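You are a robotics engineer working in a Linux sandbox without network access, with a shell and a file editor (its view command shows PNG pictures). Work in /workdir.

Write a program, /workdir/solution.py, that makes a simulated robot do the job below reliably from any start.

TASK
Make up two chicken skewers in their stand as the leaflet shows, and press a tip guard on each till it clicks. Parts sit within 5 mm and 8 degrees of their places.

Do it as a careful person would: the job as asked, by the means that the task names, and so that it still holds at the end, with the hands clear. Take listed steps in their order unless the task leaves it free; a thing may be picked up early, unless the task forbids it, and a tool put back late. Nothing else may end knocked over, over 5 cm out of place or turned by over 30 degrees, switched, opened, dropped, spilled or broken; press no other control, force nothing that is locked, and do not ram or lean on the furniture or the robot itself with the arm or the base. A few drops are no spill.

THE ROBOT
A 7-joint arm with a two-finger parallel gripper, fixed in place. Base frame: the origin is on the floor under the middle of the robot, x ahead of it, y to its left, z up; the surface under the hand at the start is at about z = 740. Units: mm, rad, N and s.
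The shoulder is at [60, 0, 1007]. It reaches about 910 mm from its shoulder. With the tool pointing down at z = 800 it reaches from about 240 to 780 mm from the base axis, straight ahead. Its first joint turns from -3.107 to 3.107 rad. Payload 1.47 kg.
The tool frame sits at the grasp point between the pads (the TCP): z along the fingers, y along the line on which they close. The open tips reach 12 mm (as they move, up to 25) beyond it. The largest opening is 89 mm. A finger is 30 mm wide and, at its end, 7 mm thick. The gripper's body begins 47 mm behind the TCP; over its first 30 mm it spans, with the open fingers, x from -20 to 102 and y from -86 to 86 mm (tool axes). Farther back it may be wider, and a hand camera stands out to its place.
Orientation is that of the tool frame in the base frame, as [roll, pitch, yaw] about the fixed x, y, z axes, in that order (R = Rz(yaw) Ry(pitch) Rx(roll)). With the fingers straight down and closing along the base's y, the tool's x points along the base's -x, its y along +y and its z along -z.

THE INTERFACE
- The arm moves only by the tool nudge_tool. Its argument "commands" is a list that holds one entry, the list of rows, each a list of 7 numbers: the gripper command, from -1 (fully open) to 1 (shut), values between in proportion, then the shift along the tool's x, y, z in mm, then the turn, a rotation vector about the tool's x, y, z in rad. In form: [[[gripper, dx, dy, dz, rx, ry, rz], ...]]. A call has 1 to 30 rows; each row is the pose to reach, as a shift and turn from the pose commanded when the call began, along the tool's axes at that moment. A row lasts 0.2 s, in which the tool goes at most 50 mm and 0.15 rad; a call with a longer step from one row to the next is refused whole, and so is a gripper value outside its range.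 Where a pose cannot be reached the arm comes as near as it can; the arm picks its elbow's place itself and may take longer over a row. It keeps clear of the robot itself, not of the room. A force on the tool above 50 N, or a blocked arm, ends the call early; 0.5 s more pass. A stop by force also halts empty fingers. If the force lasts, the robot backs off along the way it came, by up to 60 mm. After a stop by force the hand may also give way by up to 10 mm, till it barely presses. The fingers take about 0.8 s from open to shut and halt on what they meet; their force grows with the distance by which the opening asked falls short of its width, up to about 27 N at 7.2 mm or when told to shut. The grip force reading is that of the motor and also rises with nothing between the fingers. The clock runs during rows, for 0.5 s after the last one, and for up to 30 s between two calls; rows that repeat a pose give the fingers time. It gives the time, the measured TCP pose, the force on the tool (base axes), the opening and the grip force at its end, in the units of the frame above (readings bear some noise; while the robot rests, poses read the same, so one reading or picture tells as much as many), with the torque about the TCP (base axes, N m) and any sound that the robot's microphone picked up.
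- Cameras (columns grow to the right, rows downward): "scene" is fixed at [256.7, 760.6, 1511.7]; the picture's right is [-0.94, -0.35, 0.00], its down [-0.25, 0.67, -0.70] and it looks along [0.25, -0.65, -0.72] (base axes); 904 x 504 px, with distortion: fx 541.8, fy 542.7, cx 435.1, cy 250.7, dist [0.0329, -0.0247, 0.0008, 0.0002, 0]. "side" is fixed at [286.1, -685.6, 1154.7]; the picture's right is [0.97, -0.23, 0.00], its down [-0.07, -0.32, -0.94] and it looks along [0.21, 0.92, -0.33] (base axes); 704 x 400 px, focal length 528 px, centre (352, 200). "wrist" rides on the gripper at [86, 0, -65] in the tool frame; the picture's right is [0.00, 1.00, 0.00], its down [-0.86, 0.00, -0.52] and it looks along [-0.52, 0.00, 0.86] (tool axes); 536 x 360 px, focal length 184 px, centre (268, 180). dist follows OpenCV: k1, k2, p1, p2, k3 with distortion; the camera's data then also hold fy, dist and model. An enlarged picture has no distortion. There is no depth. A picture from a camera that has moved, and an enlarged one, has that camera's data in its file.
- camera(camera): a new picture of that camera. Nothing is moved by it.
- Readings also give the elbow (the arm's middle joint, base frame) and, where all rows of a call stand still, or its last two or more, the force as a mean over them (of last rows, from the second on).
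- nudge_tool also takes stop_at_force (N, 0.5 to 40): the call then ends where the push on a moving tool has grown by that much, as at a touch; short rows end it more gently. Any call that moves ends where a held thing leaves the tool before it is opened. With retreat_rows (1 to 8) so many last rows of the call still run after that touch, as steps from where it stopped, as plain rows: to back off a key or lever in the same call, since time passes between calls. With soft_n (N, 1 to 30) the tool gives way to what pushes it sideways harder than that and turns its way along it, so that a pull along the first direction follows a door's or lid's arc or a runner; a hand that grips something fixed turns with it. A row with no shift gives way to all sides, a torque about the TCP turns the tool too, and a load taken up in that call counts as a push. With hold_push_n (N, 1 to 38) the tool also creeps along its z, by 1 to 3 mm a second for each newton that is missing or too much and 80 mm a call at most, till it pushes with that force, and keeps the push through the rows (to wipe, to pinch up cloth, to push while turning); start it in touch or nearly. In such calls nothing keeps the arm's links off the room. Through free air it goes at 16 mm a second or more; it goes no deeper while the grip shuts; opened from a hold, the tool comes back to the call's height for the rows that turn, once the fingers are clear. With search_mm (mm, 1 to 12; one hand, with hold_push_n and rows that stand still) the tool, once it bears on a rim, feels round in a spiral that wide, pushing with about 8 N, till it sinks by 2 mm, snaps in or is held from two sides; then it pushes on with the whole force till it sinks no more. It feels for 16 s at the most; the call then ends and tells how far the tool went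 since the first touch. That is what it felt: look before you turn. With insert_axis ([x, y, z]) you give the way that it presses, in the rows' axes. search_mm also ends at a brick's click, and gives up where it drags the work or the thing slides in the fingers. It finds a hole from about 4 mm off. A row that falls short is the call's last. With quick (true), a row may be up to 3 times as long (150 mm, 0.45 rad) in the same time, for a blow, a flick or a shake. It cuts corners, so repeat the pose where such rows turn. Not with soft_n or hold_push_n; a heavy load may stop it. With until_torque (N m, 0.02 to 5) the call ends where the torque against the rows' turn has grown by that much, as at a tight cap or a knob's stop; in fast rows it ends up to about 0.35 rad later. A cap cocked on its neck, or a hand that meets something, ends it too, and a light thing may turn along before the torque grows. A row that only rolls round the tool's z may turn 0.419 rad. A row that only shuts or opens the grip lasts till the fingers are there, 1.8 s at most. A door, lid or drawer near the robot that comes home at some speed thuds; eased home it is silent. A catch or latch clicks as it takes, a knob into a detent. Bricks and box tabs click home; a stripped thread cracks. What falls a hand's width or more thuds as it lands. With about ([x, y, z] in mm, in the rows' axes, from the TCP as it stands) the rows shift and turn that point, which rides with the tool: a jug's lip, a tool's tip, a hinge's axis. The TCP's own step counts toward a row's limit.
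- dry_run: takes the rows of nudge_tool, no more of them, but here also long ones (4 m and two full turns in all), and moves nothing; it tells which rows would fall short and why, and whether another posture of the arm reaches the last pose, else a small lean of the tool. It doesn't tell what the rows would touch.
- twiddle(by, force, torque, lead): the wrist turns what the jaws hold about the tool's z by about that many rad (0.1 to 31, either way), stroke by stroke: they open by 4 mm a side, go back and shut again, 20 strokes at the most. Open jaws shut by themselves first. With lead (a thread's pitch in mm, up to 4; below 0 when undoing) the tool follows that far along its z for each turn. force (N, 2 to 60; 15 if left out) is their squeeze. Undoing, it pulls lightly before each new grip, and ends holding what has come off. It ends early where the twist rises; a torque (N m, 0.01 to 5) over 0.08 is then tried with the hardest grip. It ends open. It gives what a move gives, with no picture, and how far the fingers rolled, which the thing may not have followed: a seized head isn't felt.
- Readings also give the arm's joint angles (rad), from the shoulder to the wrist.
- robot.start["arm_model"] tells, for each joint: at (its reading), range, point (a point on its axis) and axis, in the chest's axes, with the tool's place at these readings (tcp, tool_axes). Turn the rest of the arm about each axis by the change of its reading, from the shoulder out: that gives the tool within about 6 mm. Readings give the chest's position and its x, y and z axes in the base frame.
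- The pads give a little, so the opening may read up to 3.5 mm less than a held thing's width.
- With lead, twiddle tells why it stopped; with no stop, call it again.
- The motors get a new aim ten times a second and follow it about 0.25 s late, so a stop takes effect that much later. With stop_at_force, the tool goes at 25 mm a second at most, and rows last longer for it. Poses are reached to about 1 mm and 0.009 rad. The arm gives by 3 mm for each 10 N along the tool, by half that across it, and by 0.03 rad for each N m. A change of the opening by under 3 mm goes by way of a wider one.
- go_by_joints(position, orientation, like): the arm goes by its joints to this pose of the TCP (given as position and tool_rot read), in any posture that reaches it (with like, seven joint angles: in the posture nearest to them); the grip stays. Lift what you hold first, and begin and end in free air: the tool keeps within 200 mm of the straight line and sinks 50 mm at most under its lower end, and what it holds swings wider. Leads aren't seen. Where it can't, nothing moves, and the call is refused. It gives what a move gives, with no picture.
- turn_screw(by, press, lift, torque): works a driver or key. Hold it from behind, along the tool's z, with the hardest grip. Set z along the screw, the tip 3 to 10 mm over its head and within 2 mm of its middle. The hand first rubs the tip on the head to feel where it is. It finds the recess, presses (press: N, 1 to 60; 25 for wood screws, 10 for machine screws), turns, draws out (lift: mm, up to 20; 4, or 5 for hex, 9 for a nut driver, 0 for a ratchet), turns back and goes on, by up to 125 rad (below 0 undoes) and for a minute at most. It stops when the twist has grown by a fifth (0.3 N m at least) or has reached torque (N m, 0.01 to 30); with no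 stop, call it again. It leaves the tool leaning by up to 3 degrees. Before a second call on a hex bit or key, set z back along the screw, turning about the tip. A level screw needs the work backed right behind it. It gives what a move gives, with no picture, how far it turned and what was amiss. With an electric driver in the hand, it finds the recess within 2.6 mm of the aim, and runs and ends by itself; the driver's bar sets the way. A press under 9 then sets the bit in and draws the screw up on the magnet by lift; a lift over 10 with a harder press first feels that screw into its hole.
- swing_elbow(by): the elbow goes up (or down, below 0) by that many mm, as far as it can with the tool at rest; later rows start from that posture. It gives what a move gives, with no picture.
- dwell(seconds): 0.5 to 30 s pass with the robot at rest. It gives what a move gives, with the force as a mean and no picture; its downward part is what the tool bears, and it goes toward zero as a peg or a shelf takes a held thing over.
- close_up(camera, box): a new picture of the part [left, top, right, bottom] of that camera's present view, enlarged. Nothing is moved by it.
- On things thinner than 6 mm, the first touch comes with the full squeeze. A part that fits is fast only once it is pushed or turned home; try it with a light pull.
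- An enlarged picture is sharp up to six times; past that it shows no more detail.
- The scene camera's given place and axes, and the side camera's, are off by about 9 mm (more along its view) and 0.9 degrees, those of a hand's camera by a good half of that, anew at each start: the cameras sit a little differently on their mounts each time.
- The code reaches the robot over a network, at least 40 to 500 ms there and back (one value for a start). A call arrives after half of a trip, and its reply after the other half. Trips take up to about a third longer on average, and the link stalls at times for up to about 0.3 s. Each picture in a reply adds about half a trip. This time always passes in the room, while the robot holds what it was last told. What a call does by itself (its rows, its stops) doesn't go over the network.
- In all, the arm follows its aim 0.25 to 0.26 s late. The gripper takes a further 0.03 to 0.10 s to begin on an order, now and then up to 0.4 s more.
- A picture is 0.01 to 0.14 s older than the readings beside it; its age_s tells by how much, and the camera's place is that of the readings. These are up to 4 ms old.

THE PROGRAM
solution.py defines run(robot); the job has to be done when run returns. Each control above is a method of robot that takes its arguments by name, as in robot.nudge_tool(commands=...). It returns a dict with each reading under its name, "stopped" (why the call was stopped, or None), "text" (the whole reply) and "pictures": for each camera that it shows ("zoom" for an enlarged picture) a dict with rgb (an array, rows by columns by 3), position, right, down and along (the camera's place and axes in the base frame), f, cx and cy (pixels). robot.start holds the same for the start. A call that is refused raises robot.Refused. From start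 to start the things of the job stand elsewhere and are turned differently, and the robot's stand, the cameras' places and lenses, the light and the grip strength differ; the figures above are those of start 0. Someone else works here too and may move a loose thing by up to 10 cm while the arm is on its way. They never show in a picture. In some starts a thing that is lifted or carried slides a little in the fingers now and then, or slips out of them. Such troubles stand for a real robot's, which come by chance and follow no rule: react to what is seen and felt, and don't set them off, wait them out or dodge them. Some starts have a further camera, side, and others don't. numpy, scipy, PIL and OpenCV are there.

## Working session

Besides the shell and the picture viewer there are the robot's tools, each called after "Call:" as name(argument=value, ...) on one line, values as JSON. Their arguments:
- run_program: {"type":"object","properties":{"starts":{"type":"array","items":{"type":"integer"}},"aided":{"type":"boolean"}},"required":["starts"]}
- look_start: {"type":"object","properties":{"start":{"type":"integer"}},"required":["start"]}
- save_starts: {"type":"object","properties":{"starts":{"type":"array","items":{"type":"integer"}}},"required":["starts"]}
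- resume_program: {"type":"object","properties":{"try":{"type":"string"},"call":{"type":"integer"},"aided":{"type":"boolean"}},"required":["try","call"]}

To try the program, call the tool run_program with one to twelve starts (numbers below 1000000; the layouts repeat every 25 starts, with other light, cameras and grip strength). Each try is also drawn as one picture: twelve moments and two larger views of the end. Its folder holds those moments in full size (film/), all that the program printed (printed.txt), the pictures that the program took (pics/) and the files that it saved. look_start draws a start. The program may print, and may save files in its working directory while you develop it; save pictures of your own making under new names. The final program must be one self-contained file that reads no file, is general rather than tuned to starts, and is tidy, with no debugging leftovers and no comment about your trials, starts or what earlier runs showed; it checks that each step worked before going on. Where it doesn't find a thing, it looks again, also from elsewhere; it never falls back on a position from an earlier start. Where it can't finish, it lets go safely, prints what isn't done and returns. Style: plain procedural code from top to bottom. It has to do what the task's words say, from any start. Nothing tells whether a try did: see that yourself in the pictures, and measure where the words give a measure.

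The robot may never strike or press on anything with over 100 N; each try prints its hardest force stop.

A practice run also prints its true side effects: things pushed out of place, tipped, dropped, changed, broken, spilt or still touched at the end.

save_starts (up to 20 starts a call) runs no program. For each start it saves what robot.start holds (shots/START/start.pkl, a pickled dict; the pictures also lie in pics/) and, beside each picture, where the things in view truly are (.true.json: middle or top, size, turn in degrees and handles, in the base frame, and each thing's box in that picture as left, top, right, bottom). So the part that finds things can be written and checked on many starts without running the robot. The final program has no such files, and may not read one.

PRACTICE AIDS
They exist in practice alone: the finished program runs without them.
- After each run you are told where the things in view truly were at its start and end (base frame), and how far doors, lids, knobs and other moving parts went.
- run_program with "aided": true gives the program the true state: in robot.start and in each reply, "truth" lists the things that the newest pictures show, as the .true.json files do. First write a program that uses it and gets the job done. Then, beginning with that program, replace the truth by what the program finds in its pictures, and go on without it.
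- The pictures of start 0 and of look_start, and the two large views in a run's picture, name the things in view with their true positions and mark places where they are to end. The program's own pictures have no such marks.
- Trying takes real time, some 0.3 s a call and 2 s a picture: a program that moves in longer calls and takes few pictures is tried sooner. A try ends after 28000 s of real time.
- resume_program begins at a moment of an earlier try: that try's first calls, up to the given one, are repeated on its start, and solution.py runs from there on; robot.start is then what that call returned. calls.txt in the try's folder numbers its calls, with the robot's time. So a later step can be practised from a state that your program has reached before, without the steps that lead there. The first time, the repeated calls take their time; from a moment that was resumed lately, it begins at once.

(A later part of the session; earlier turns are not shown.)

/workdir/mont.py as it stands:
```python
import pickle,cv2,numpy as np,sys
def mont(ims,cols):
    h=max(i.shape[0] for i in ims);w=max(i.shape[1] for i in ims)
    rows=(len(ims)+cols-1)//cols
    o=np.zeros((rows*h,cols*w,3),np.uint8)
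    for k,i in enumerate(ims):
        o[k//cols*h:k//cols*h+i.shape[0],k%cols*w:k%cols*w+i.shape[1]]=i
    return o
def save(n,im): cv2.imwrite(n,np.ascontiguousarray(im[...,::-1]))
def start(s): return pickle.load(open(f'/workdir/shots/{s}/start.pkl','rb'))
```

View /workdir/v/scene.png

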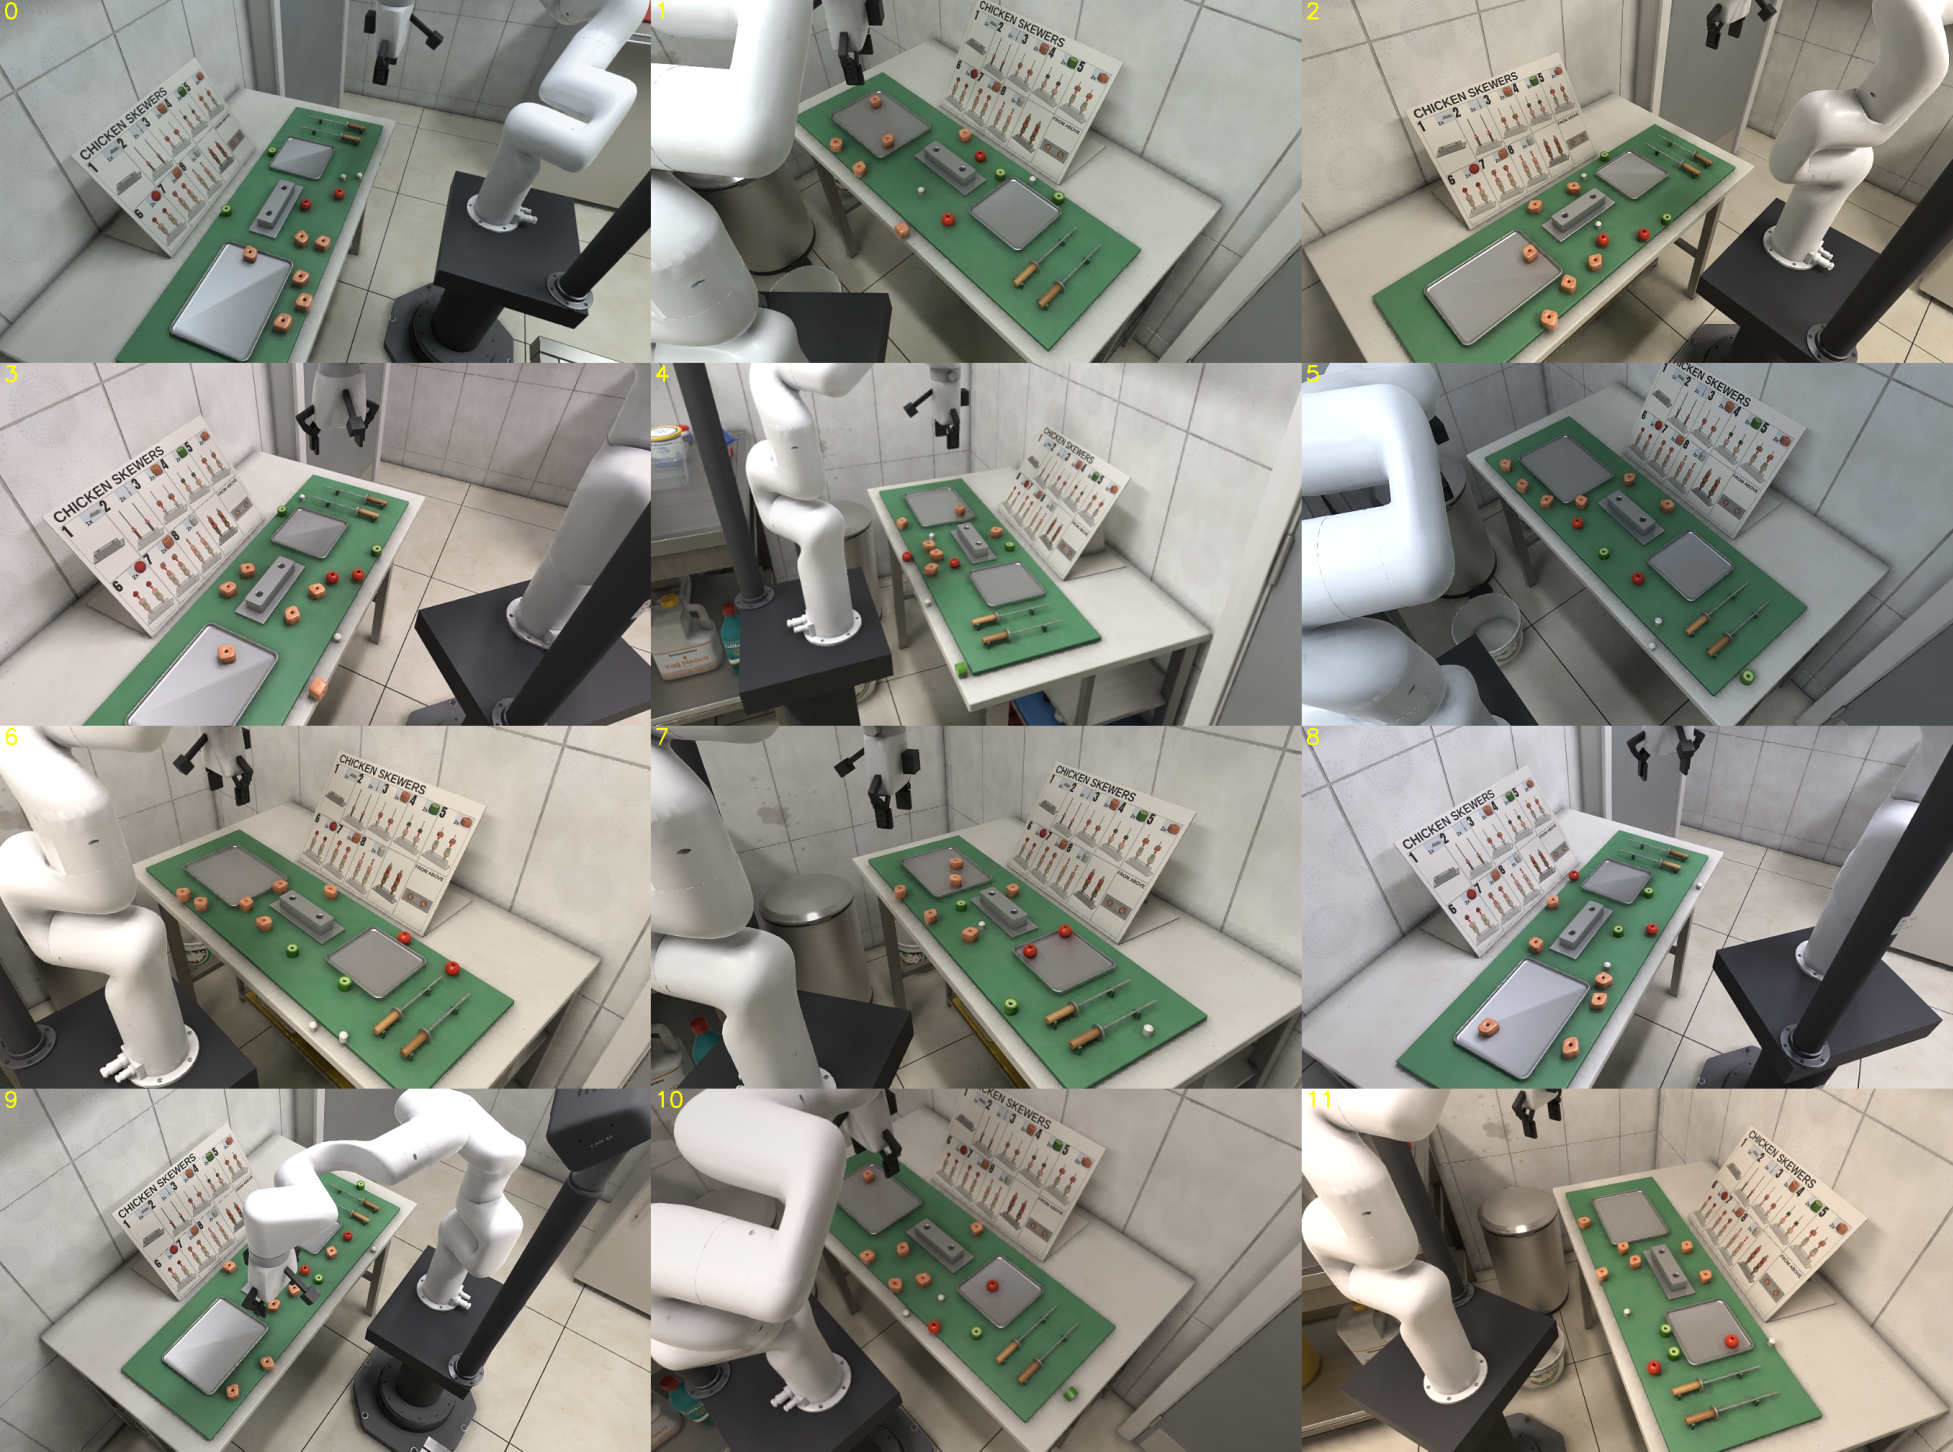

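View /workdir/v/wrist.png

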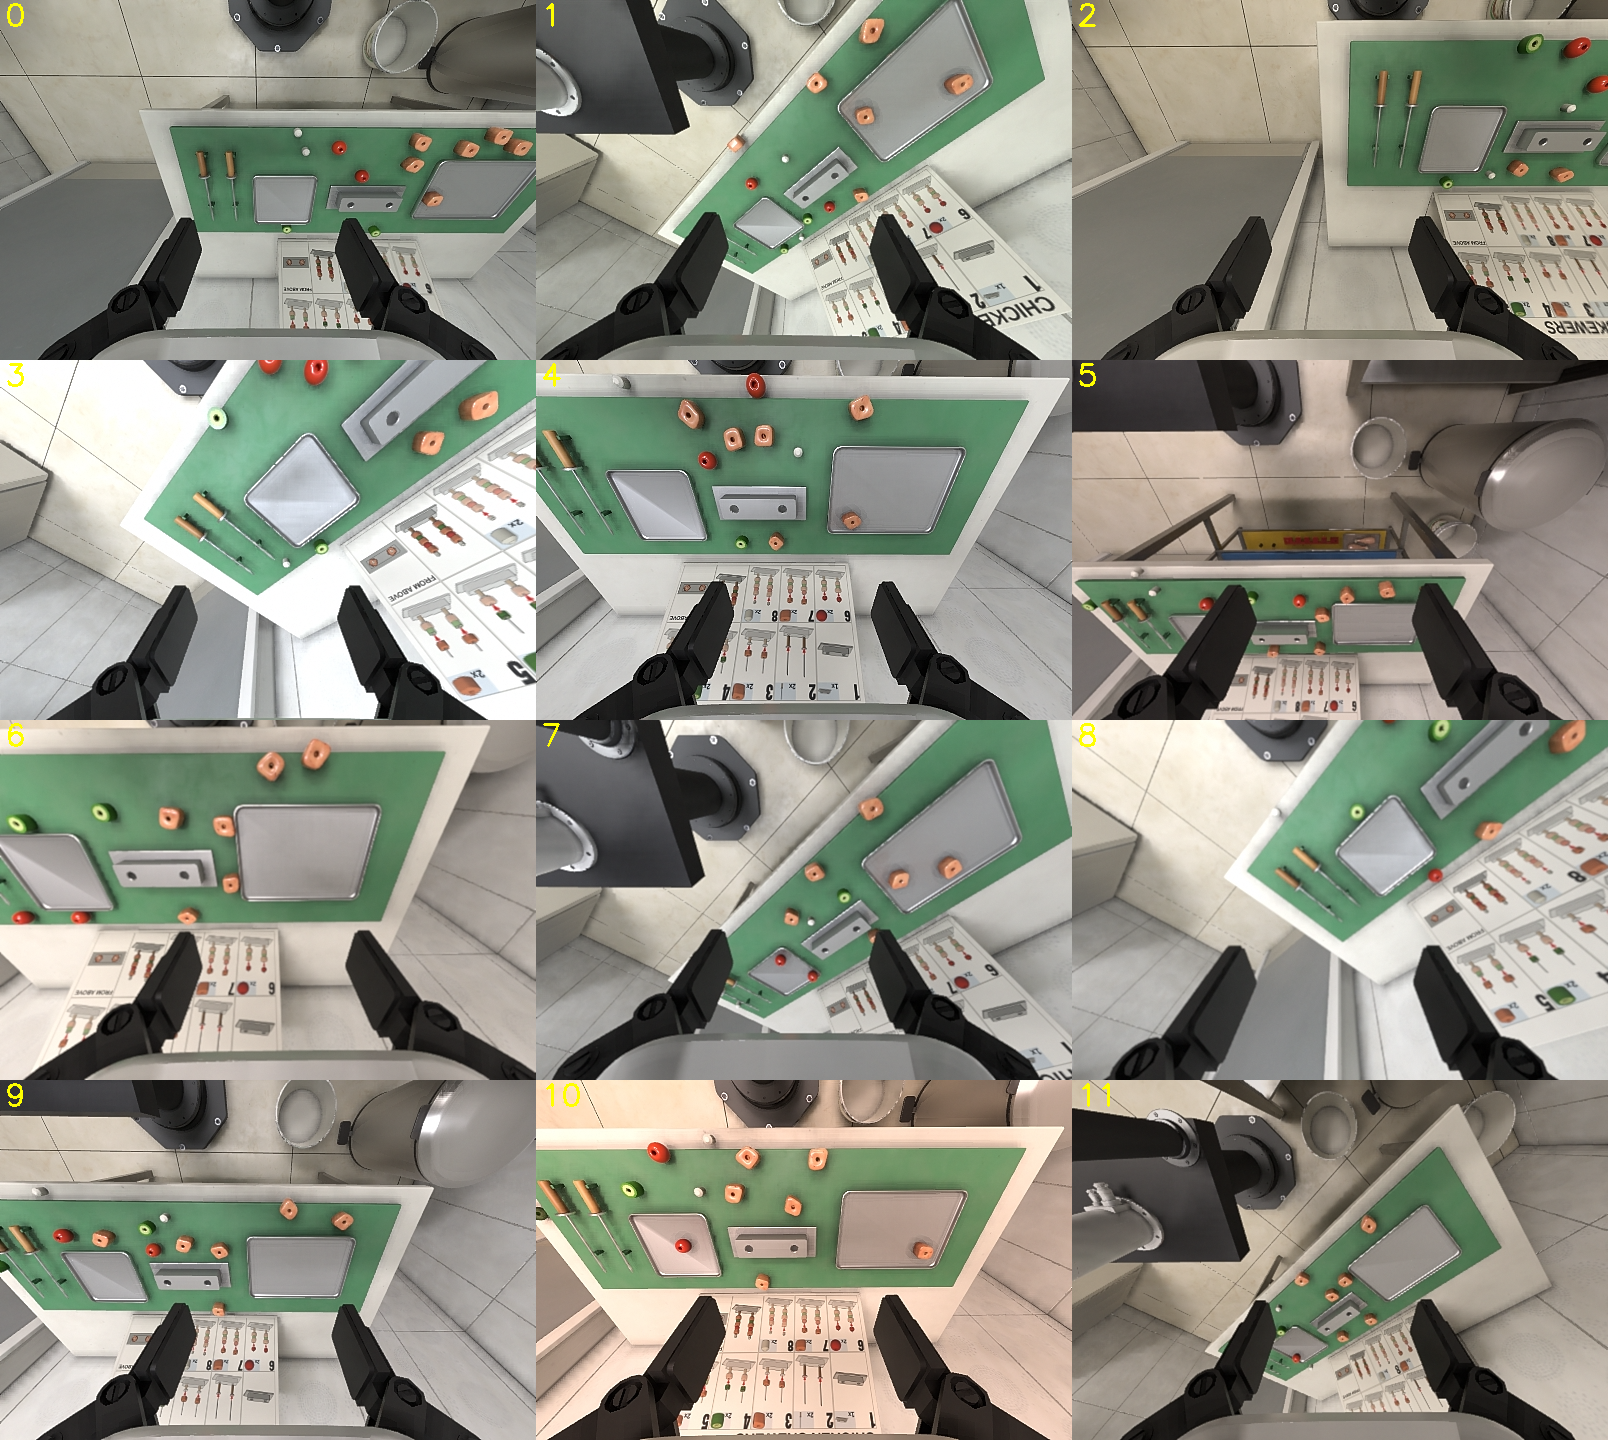

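```bash
cd /workdir && python3 -c "
from mont import *
import json
from scipy.spatial.transform import Rotation as Ro
np.set_printoptions(precision=2,suppress=True,linewidth=200)
for s in range(40):
    st=start(s)
    R=Ro.from_euler('xyz',st['tool_rot']).as_matrix(); p=np.array(st['position'])
    w=st['pictures']['wrist']
    print(s,R.T@(w['position']-p),R.T@w['right'],R.T@w['along'], st['pictures']['scene']['position'], st['pictures']['side']['position'], st['joint angles'])
"
cat > solution.py <<'E'
import numpy as np, cv2
from scipy.spatial.transform import Rotation as Ro
def run(robot):
    r=robot.start
    print(r.keys())
    print(r.get('truth'))
    r=robot.close_up(camera='side',box=[430,70,660,290]); print(r['text'])
    print({k:(v if k!='rgb' else v.shape) for k,v in r['pictures']['zoom'].items()})
    r=robot.close_up(camera='side',box=[360,300,540,390])
    r=robot.close_up(camera='side',box=[290,190,440,310])
    r=robot.close_up(camera='scene',box=[330,230,520,360])
    r=robot.close_up(camera='scene',box=[405,145,525,210])
    # look at leaflet with wrist camera
    R=Ro.from_euler('y',-0.45).as_matrix()@np.diag([-1.,1,-1])
    r=robot.go_by_joints(position=[640,190,1040],orientation=list(Ro.from_matrix(R).as_euler('xyz')))
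    print(r['text'])
    r=robot.camera(camera='wrist'); print(r['text']); print(r.keys())
    r=robot.close_up(camera='wrist',box=[100,60,436,290])
    print({k:(v if k!='rgb' else v.shape) for k,v in r['pictures']['zoom'].items()})
    r=robot.close_up(camera='wrist',box=[100,60,268,220])
    print({k:(v if k!='rgb' else v.shape) for k,v in r['pictures']['zoom'].items()})
    r=robot.close_up(camera='wrist',box=[268,60,436,220])
    r=robot.nudge_tool(commands=[[[-1,0,0,-10,0,0,0]]]); print(r['text']); print(r.keys(), r['pictures'].keys())
    r=robot.dry_run(commands=[[[-1,0,0,-10,0,0,0],[-1,0,0,900,0,0,0]]]); print(r)
E
```

```text
0 [ 87.4  -0.  -64.7] [-0.  1.  0.] [-0.52 -0.    0.86] [ 256.7  760.6 1511.7] [ 286.1 -685.6 1154.7] [1.126, -0.916, -0.82, 2.21, -0.62, 1.642, -2.646]
1 [ 85.8   -0.12 -64.6 ] [-0.  1. -0.] [-0.52  0.    0.86] [ 330.8 -200.8 1538.6] [-602.   706.2 1160.2] [1.456, 0.08, 0.002, 1.648, 0.0, 1.414, -1.684]
2 [ 85.5   -0.47 -64.5 ] [ 0.  1. -0.] [-0.52  0.    0.86] [ -39.9  707.8 1467.1] [ 154.1 -610.6 1120.6] [-0.757, -0.253, 0.288, 1.969, 0.072, 1.415, 2.653]
3 [ 85.3   -0.09 -64.5 ] [-0.  1. -0.] [-0.52  0.    0.86] [-290.6  583.6 1448.1] [ 535.4 -388.5 1127.5] [0.611, 0.031, 0.077, 1.885, -0.003, 1.225, -2.452]
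4 [ 87.    -0.88 -64.6 ] [ 0.  1. -0.] [-0.52  0.    0.86] [  45.9 -903.8 1489.3] [  24.3  741.9 1247. ] [0.635, -0.07, 0.002, 1.895, 0.0, 1.316, -2.505]
5 [ 85.6  -0.2 -64.4] [0. 1. 0.] [-0.52 -0.    0.86] [ 132.8 -298.3 1598.6] [  85.  -599.7 1072. ] [1.124, -0.143, 0.01, 2.091, 0.002, 1.194, -2.009]
6 [ 86.5    0.68 -64.4 ] [ 0.  1. -0.] [-0.52  0.    0.86] [ -72.5 -535.5 1443.1] [-103.4  732.6 1174.2] [0.644, -0.051, 0.007, 1.967, 0.0, 1.225, -2.491]
7 [ 85.9    0.91 -64.5 ] [ 0.  1. -0.] [-0.52  0.    0.86] [ 430.9 -318.  1361.4] [-502.2  787.6 1071.2] [1.546, -0.082, 0.009, 1.974, 0.0, 1.25, -1.587]
8 [ 85.     0.71 -64.3 ] [-0.  1. -0.] [-0.52 -0.    0.85] [-381.8  631.8 1466.7] [ 418.2 -368.9 1251.5] [0.637, -0.082, 0.003, 1.829, 0.0, 1.395, -2.501]
9 [ 85.5    0.63 -64.5 ] [0. 1. 0.] [-0.52  0.    0.85] [ -76.9  819.9 1934.9] [-185.3  862.6 1221.3] [1.049, 0.005, 0.002, 1.81, 0.0, 1.328, -2.091]
10 [ 87.     0.51 -64.3 ] [ 0.  1. -0.] [-0.52  0.    0.86] [  51.4 -459.8 1602.4] [  51.8  771.2 1262.8] [1.082, -0.499, -0.508, 2.21, -0.239, 1.382, -2.47]
11 [ 87.1    0.48 -64.5 ] [-0.  1.  0.] [-0.52 -0.    0.86] [ 580.9 -249.6 1504.5] [-420.6  784.4 1099.2] [1.677, -0.005, 0.012, 1.728, 0.0, 1.419, -1.452]
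12 [ 86.7   -0.89 -64.6 ] [-0.  1. -0.] [-0.52  0.    0.86] [-305.9  515.2 1496.8] [ 643.3 -382.4 1088.7] [1.288, -0.581, -0.644, 2.157, -0.339, 1.475, -2.381]
13 [ 86.2    0.51 -64.4 ] [ 0.  1. -0.] [-0.52  0.    0.86] [ 370.2 -310.2 1476. ] [-606.6  452.  1142.5] [1.269, -0.258, -0.014, 2.14, -0.003, 1.26, -1.885]
14 [ 86.5    1.03 -64.3 ] [ 0.  1. -0.] [-0.52  0.    0.86] [-288.1  714.5 1478.8] [ 614.3 -694.8 1276.6] [1.035, -0.672, -0.461, 2.423, -0.288, 1.347, -2.41]
15 [ 86.9   -0.41 -64.6 ] [0. 1. 0.] [-0.52 -0.    0.86] [-300.8  401.8 1593.3] [-489.3  797.3 1138.7] [0.721, -0.211, -0.047, 1.868, -0.01, 1.485, -2.466]
16 [ 86.9    0.43 -64.3 ] [-0.  1. -0.] [-0.52  0.    0.86] [  55.6 -528.3 1577.8] [  -38.4 -1096.3  1309.3] [0.897, -0.326, -0.651, 2.129, -0.204, 1.281, -2.81]
17 [ 87.    0.  -64.6] [0. 1. 0.] [-0.52  0.    0.86] [ 165.9  760.4 1501.7] [  -5.  -580.8 1251.8] [1.264, -0.529, -0.717, 1.977, -0.339, 1.58, -2.525]
18 [ 86.9   -0.94 -64.5 ] [-0.  1.  0.] [-0.52 -0.    0.85] [ 693.   462.8 1493.4] [-353.1 -261.5 1066.4] [-1.333, -0.264, -0.007, 2.023, -0.002, 1.382, 1.803]
19 [ 85.5    0.09 -64.5 ] [ 0.  1. -0.] [-0.52  0.    0.86] [  86.7  663.3 1618. ] [ -53.1 -526.  1087.4] [0.866, -0.23, 0.019, 2.084, 0.005, 1.288, -2.257]
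20 [ 87.5    0.11 -64.5 ] [ 0.  1. -0.] [-0.52  0.    0.86] [ -25.  -465.7 1432.7] [  67.4  964.9 1262.9] [1.018, -0.089, 0.014, 1.803, 0.002, 1.429, -2.11]
21 [ 85.9  -1.2 -64.8] [0. 1. 0.] [-0.52 -0.    0.86] [ 219.4  863.3 1369.7] [  53.4 -583.2 1089.6] [-0.618, -0.518, 0.274, 2.204, 0.136, 1.442, 2.745]
22 [ 86.8    0.49 -64.4 ] [-0.  1. -0.] [-0.52  0.    0.86] [  37.8  565.7 1658.2] [  40.9 -536.4 1227.5] [1.175, -0.869, -0.782, 2.129, -0.572, 1.689, -2.613]
23 [ 85.6   -0.78 -64.4 ] [0. 1. 0.] [-0.52  0.    0.85] [  51.9 1019.7 1783.2] [-185.8  882.3 1091.9] [1.536, -0.735, -0.906, 2.155, -0.559, 1.506, -2.323]
24 [ 86.1   1.1 -64.7] [-0.  1. -0.] [-0.52 -0.    0.86] [ 119.5 -627.4 1344. ] [ -98.8  742.9 1211.2] [-1.81, -0.742, 1.023, 2.08, 0.616, 1.518, 2.173]
25 [ 85.5    0.34 -64.5 ] [0. 1. 0.] [-0.52  0.    0.86] [  46.1  683.4 1478.2] [   8.3 -582.  1128.7] [-1.749, -0.885, 0.934, 2.14, 0.672, 1.618, 2.136]
26 [ 87.1    0.09 -64.5 ] [0. 1. 0.] [-0.52  0.    0.86] [ 344.9 -281.2 1438. ] [-634.6  608.7 1141.8] [0.716, -0.187, 0.012, 1.887, 0.002, 1.442, -2.416]
27 [ 87.     1.06 -64.5 ] [-0.  1. -0.] [-0.52  0.    0.86] [ 230.1  848.7 1479.3] [ 155.8 -588.2 1072. ] [1.367, -0.812, -0.815, 2.03, -0.564, 1.712, -2.496]
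28 [ 86.4    1.28 -64.6 ] [-0.  1.  0.] [-0.52 -0.    0.86] [ 553.1 -304.1 1321.6] [-362.2  701.8 1264.7] [1.063, 0.005, 0.01, 1.714, 0.0, 1.424, -2.07]
29 [ 85.1    0.58 -64.5 ] [-0.  1.  0.] [-0.52 -0.    0.86] [ 124.9  572.7 1532.4] [-338.7  904.4 1332.5] [-1.466, -0.78, 0.756, 2.183, 0.503, 1.581, 2.271]
30 [ 86.77  -0.94 -64.67] [-0.  1.  0.] [-0.52 -0.    0.86] [ -14.5  758.8 1414.9] [ 165.2 -977.7 1234.3] [1.698, -0.887, -1.269, 1.885, -0.836, 1.593, -2.583]
31 [ 86.1   1.  -64.4] [-0.  1. -0.] [-0.52  0.    0.86] [  41.1 -542.1 1510.2] [ -48.9  786.4 1089.5] [0.887, -0.328, -0.635, 2.096, -0.197, 1.318, -2.813]
32 [ 86.7    0.62 -64.3 ] [0. 1. 0.] [-0.52  0.    0.86] [-402.8  448.1 1484.2] [ 358.5 -410.7 1202.5] [1.365, -0.937, -0.81, 2.218, -0.627, 1.658, -2.393]
33 [ 85.9    0.72 -64.3 ] [-0.  1. -0.] [-0.52  0.    0.86] [ 638.6 -217.3 1383.4] [-526.6  689.4 1152.3] [0.848, -0.12, 0.003, 1.777, 0.0, 1.485, -2.29]
34 [ 85.67  -0.9  -64.57] [-0.  1. -0.] [-0.52  0.    0.86] [-163.7  727.7 1453.6] [ 717.3  984.2 1162.6] [-1.606, -0.791, 0.855, 2.154, 0.567, 1.574, 2.217]
35 [ 87.1   -0.41 -64.5 ] [-0.  1.  0.] [-0.52 -0.    0.86] [  99.4  740.2 1360.4] [ -43.2 -750.5 1059.2] [-0.881, -0.45, 0.01, 2.203, 0.003, 1.388, 2.267]
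36 [ 85.4    0.16 -64.9 ] [-0.  1. -0.] [-0.52  0.    0.86] [-307.5  797.2 1343.7] [ 705.9 -396.6 1134.2] [1.309, -0.852, -0.777, 2.14, -0.557, 1.669, -2.468]
37 [ 85.7    0.92 -64.6 ] [ 0.  1. -0.] [-0.52  0.    0.86] [-352.9  457.6 1452.7] [ 508.6 -393.3 1218.6] [0.737, 0.035, 0.03, 1.696, -0.002, 1.41, -2.375]
38 [ 86.2   -0.88 -64.3 ] [-0.  1. -0.] [-0.52  0.    0.86] [ 265.6 -324.6 1469.6] [-455.   875.  1148.1] [0.859, -0.237, -0.239, 2.011, -0.058, 1.361, -2.503]
39 [ 87.    -0.46 -64.3 ] [0. 1. 0.] [-0.52  0.    0.86] [ 428.8 -219.2 1489.8] [-529.4  442.9 1180.6] [1.367, -0.3, 0.009, 1.998, 0.003, 1.443, -1.766]
```

Call:
run_program(starts=[0], aided=true)

```text
start 0: the program ran to its end; ended at 6 s after 12 calls; force stops 0; side effects: none; picture: runs/003_start0/film.png
truly, at the start (base frame, mm): steel skewer middle [541.0, -130.0, 771.0], turned -90.0 degrees; chicken cube middle [564.0, 347.0, 770.0], turned -4.0 degrees; green pepper ring middle [670.0, 3.0, 763.0], turned 124.0 degrees; chicken cube middle [424.0, 258.0, 766.0], turned 75.0 degrees; cherry tomato middle [504.0, 162.0, 766.0], turned 161.0 degrees; chicken cube middle [438.0, 361.0, 766.0], turned -101.0 degrees; steel skewer middle [541.0, -190.0, 771.0], turned -90.0 degrees; chicken cube middle [474.0, 264.0, 766.0], turned -25.0 degrees; green pepper ring middle [682.0, 246.0, 763.0], turned 70.0 degrees; chicken cube middle [433.0, 463.0, 766.0], turned 85.0 degrees; cherry tomato middle [437.0, 97.0, 766.0], turned 51.0 degrees; chicken cube middle [410.0, 408.0, 766.0], turned 85.0 degrees; tip guard middle [407.0, 10.0, 763.0], turned -17.0 degrees; tip guard middle [447.0, 30.0, 763.0], turned -78.0 degrees; steel vegetable tray middle [580.0,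 -10.0, 760.0], turned -90.0 degrees; skewer stand middle [570.0, 190.0, 771.0], turned -90.0 degrees
truly, at the end (base frame, mm): steel skewer middle [541.0, -130.0, 771.0], turned -90.0 degrees; chicken cube middle [564.0, 347.0, 770.0], turned -4.0 degrees; green pepper ring middle [670.0, 3.0, 763.0], turned 124.0 degrees; chicken cube middle [424.0, 258.0, 766.0], turned 75.0 degrees; cherry tomato middle [504.0, 162.0, 766.0], turned 161.0 degrees; chicken cube middle [438.0, 361.0, 766.0], turned -101.0 degrees; steel skewer middle [541.0, -190.0, 771.0], turned -90.0 degrees; chicken cube middle [474.0, 264.0, 766.0], turned -25.0 degrees; green pepper ring middle [682.0, 246.0, 763.0], turned 70.0 degrees; chicken cube middle [433.0, 463.0, 766.0], turned 85.0 degrees; cherry tomato middle [437.0, 97.0, 766.0], turned 51.0 degrees; chicken cube middle [410.0, 408.0, 766.0], turned 85.0 degrees; tip guard middle [407.0, 10.0, 763.0], turned -17.0 degrees; tip guard middle [447.0, 30.0, 763.0], turned -78.0 degrees; skewer stand middle [570.0, 190.0, 771.0], turned -90.0 degrees; chicken skewers leaflet middle [833.0, 191.0, 873.0], turned -91.0 degrees
posture reaches the last pose from here)', 'would fall short': 'row 2 (row 2: the arm is stretched; short by 444.0 mm and 0.0 rad; no clear posture reaches the last pose from here)', 'truth': [{'name': 'steel skewer', 'centre': [541.0, -130.0, 771.0], 'size': [26.0, 26.0, 192.0], 'yaw': -90.0, 'tilt': 90, 'foot_top_z': [758.0, 784.0]}, {'name': 'chicken cube', 'centre': [564.0, 347.0, 770.0], 'size': [29.0, 29.0, 24.0], 'yaw': -4.0, 'tilt': 0, 'foot_top_z': [758.0, 782.0]}, {'name': 'green pepper ring', 'centre': [670.0, 3.0, 763.0], 'size': [26.0, 26.0, 18.0], 'yaw': 124.0, 'tilt': 0, 'foot_top_z': [754.0,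 772.0]}, {'name': 'chicken cube', 'centre': [424.0, 258.0, 766.0], 'size': [29.0, 29.0, 24.0], 'yaw': 75.0, 'tilt': 0, 'foot_top_z': [754.0, 778.0]}, {'name': 'cherry tomato', 'centre': [504.0, 162.0, 766.0], 'size': [30.0, 28.0, 25.0], 'yaw': 161.0, 'tilt': 0, 'foot_top_z': [754.0, 779.0]}, {'name': 'chicken cube', 'centre': [438.0, 361.0, 766.0], 'size': [29.0, 29.0, 24.0], 'yaw': -101.0, 'tilt': 0, 'foot_top_z': [754.0, 778.0]}, {'name': 'steel skewer', 'centre': [541.0, -190.0, 771.0], 'size': [26.0, 26.0, 192.0], 'yaw': -90.0, 'tilt': 90, 'foot_top_z': [758.0, 784.0]}, {'name': 'chicken cube', 'centre': [474.0, 264.0, 766.0], 'size': [29.0, 29.0, 24.0], 'yaw': -25.0, 'tilt': 0, 'foot_top_z': [754.0, 778.0]}, {'name': 'green pepper ring', 'centre': [682.0, 246.0, 763.0], 'size': [26.0, 26.0, 18.0], 'yaw': 70.0, 'tilt': 0, 'foot_top_z': [754.0, 772.0]}, {'name': 'chicken cube', 'centre': [433.0, 463.0, 766.0], 'size': [29.0, 29.0, 24.0], 'yaw': 85.0, 'tilt': 0, 'foot_top_z': [754.0, 778.0]}, {'name': 'cherry tomato', 'centre': [437.0, 97.0, 766.0], 'size': [30.0, 28.0, 25.0], 'yaw': 51.0, 'tilt': 0, 'foot_top_z': [754.0, 779.0]}, {'name': 'chicken cube', 'centre': [410.0, 408.0, 766.0], 'size': [29.0, 29.0, 24.0], 'yaw': 85.0, 'tilt': 0, 'foot_top_z': [754.0, 778.0]}, {'name': 'tip guard', 'centre': [407.0, 10.0, 763.0], 'size': [15.0, 15.0, 18.0], 'yaw': -17.0, 'tilt': 0, 'foot_top_z': [754.0, 772.0]}, {'name': 'tip guard', 'centre': [447.0, 30.0, 763.0], 'size': [15.0, 15.0, 18.0], 'yaw': -78.0, 'tilt': 0, 'foot_top_z': [754.0, 772.0]}, {'name': 'skewer stand', 'centre': [570.0, 190.0, 771.0], 'size': [180.0, 70.0, 34.0], 'yaw': -90.0, 'tilt': 0, 'foot_top_z': [754.0, 788.0]}, {'name': 'chicken skewers leaflet', 'centre': [833.0, 191.0, 873.0], 'size': [420.0, 193.0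, 265.0], 'yaw': -91.0, 'tilt': 0, 'foot_top_z': [740.0, 1005.0]}], 'pictures': {}}
```

```bash
cd /workdir && ls -R runs/003_start0 | head -70; cat runs/003_start0/calls.txt; cut -c1-400 runs/003_start0/printed.txt
```

```text
runs/003_start0:
calls.txt
film
film.png
pics
printed.txt
solution.py

runs/003_start0/film:
00_0s.png
01_0s.png
02_0s.png
03_5s.png
04_5s.png
05_5s.png
06_5s.png
07_5s.png
08_5s.png
09_6s.png
10_6s.png
11_6s.png

runs/003_start0/pics:
000_scene.json
000_scene.png
000_side.json
000_side.png
000_wrist.json
000_wrist.png
001_zoom.json
001_zoom.png
002_zoom.json
002_zoom.png
003_zoom.json
003_zoom.png
004_zoom.json
004_zoom.png
005_zoom.json
005_zoom.png
007_wrist.json
007_wrist.png
008_zoom.json
008_zoom.png
009_zoom.json
009_zoom.png
010_zoom.json
010_zoom.png
1 0.1 s close_up
2 0.4 s close_up
3 0.6 s close_up
4 0.9 s close_up
5 1.1 s close_up
6 3.4 s go_by_joints
7 3.6 s camera
8 3.8 s close_up
9 4.1 s close_up
10 4.3 s close_up
11 5.3 s nudge_tool
12 5.4 s dry_run
dict_keys(['stopped', 'text', 'clock', 'position', 'tool_rot', 'wrist_force', 'torque', 'finger_gap', 'grasp_force', 'joint angles', 'elbow', 'chest position', 'chest axes', 'truth', 'pictures', 'arm_model'])
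[{'name': 'steel skewer', 'centre': [541.0, -130.0, 771.0], 'size': [26.0, 26.0, 192.0], 'yaw': -90.0, 'tilt': 90, 'foot_top_z': [758.0, 784.0]}, {'name': 'chicken cube', 'centre': [564.0, 347.0, 770.0], 'size': [29.0, 29.0, 24.0], 'yaw': -4.0, 'tilt': 0, 'foot_top_z': [758.0, 782.0]}, {'name': 'green pepper ring', 'centre': [670.0, 3.0, 763.0], 'size': [26.0, 26.0, 18.0], 'yaw': 124.0, 'tilt': 0,
1.82 times; it has an f, cx and cy of its own
{'position': array([ 286.1, -685.6, 1154.7]), 'right': array([ 0.974 , -0.2263,  0.    ]), 'down': array([-0.0749, -0.3222, -0.9437]), 'along': array([ 0.2136,  0.9192, -0.3308]), 'f': 960.0, 'cx': 64.0, 'cy': 236.4, 'age_s': 0.107, 'rgb': (400, 704, 3)}
clock: 3.4
position: [640.1, 190.3, 1039.9]
tool_rot: [3.14, 0.45, -3.14]
wrist_force: [0.2, 0.1, -0.4]
torque: [0.0, -0.01, 0.02]
finger_gap: 88.6
grasp_force: 0.1
joint angles: [0.134, 0.147, 0.239, 1.812, -0.269, 0.778, -2.627]
elbow: [153.2, 24.8, 1292.0]
chest position: [0.1, -0.1, 1006.9]
chest axes: [[1.0, 0.0, 0.0], [0.0, 1.0, 0.0], [0.0, 0.0, 1.0]]
taken
dict_keys(['stopped', 'text', 'taken', 'truth', 'pictures'])
{'position': array([ 533.1,  190. , 1060.4]), 'right': array([-2.e-04,  1.e+00, -3.e-04]), 'down': array([5.446e-01, 3.000e-04, 8.386e-01]), 'along': array([ 0.8386,  0.    , -0.5446]), 'f': 287.7, 'cx': 268.0, 'cy': 187.8, 'age_s': 0.094, 'rgb': (360, 536, 3)}
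{'position': array([ 533.1,  190. , 1060.4]), 'right': array([-5.e-04,  1.e+00, -5.e-04]), 'down': array([5.445e-01, 6.000e-04, 8.387e-01]), 'along': array([ 8.387e-01,  1.000e-04, -5.445e-01]), 'f': 413.6, 'cx': 457.0, 'cy': 270.0, 'age_s': 0.097, 'rgb': (360, 536, 3)}
clock: 5.3
position: [635.4, 189.8, 1048.6]
tool_rot: [3.142, 0.45, -3.14]
wrist_force: [1.0, -0.6, 0.6]
torque: [0.0, -0.01, 0.0]
finger_gap: 88.6
grasp_force: 0.0
joint angles: [0.134, 0.126, 0.241, 1.812, -0.26, 0.799, -2.634]
elbow: [143.1, 24.7, 1292.3]
joints allow a turn about the tool's z of: [5.76, -0.349]
chest position: [-0.0, -0.1, 1006.9]
chest axes: [[1.0, 0.0, 0.0], [0.0, 1.0, 0.0], [0.0, 0.0, 1.0]]
dict_keys(['stopped', 'text', 'clock', 'position', 'tool_rot', 'wrist_force', 'torque', 'finger_gap', 'grasp_force', 'joint angles', 'elbow', "joints allow a turn about the tool's z of", 'chest position', 'chest axes', 'truth', 'pictures']) dict_keys([])
{'stopped': None, 'text': 'would fall short: row 2 (row 2: the arm is stretched; short by 444.0 mm and 0.0 rad; no clear posture reaches the last pose from here)', 'would fall short': 'row 2 (row 2: the arm is stretched; short by 444.0 mm and 0.0 rad; no clear posture reaches the last pose from here)', 'truth': [{'name': 'steel skewer', 'centre': [541.0, -130.0, 771.0], 'size': [26.0, 26.0, 192.0]
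```

```bash
cd /workdir && python3 -c "
from mont import *
d='runs/003_start0/pics/'
L=lambda n:cv2.imread(d+n+'.png')[...,::-1]
save('v/a.png',mont([L(f'00{i}_zoom') for i in range(1,6)],2))
save('v/b.png',cv2.resize(mont([L(n)[::-1,::-1] for n in ['007_wrist','008_zoom','010_zoom','009_zoom']],2),None,fx=1.7,fy=1.7,interpolation=cv2.INTER_CUBIC))
"
```

```text
(no output)
```

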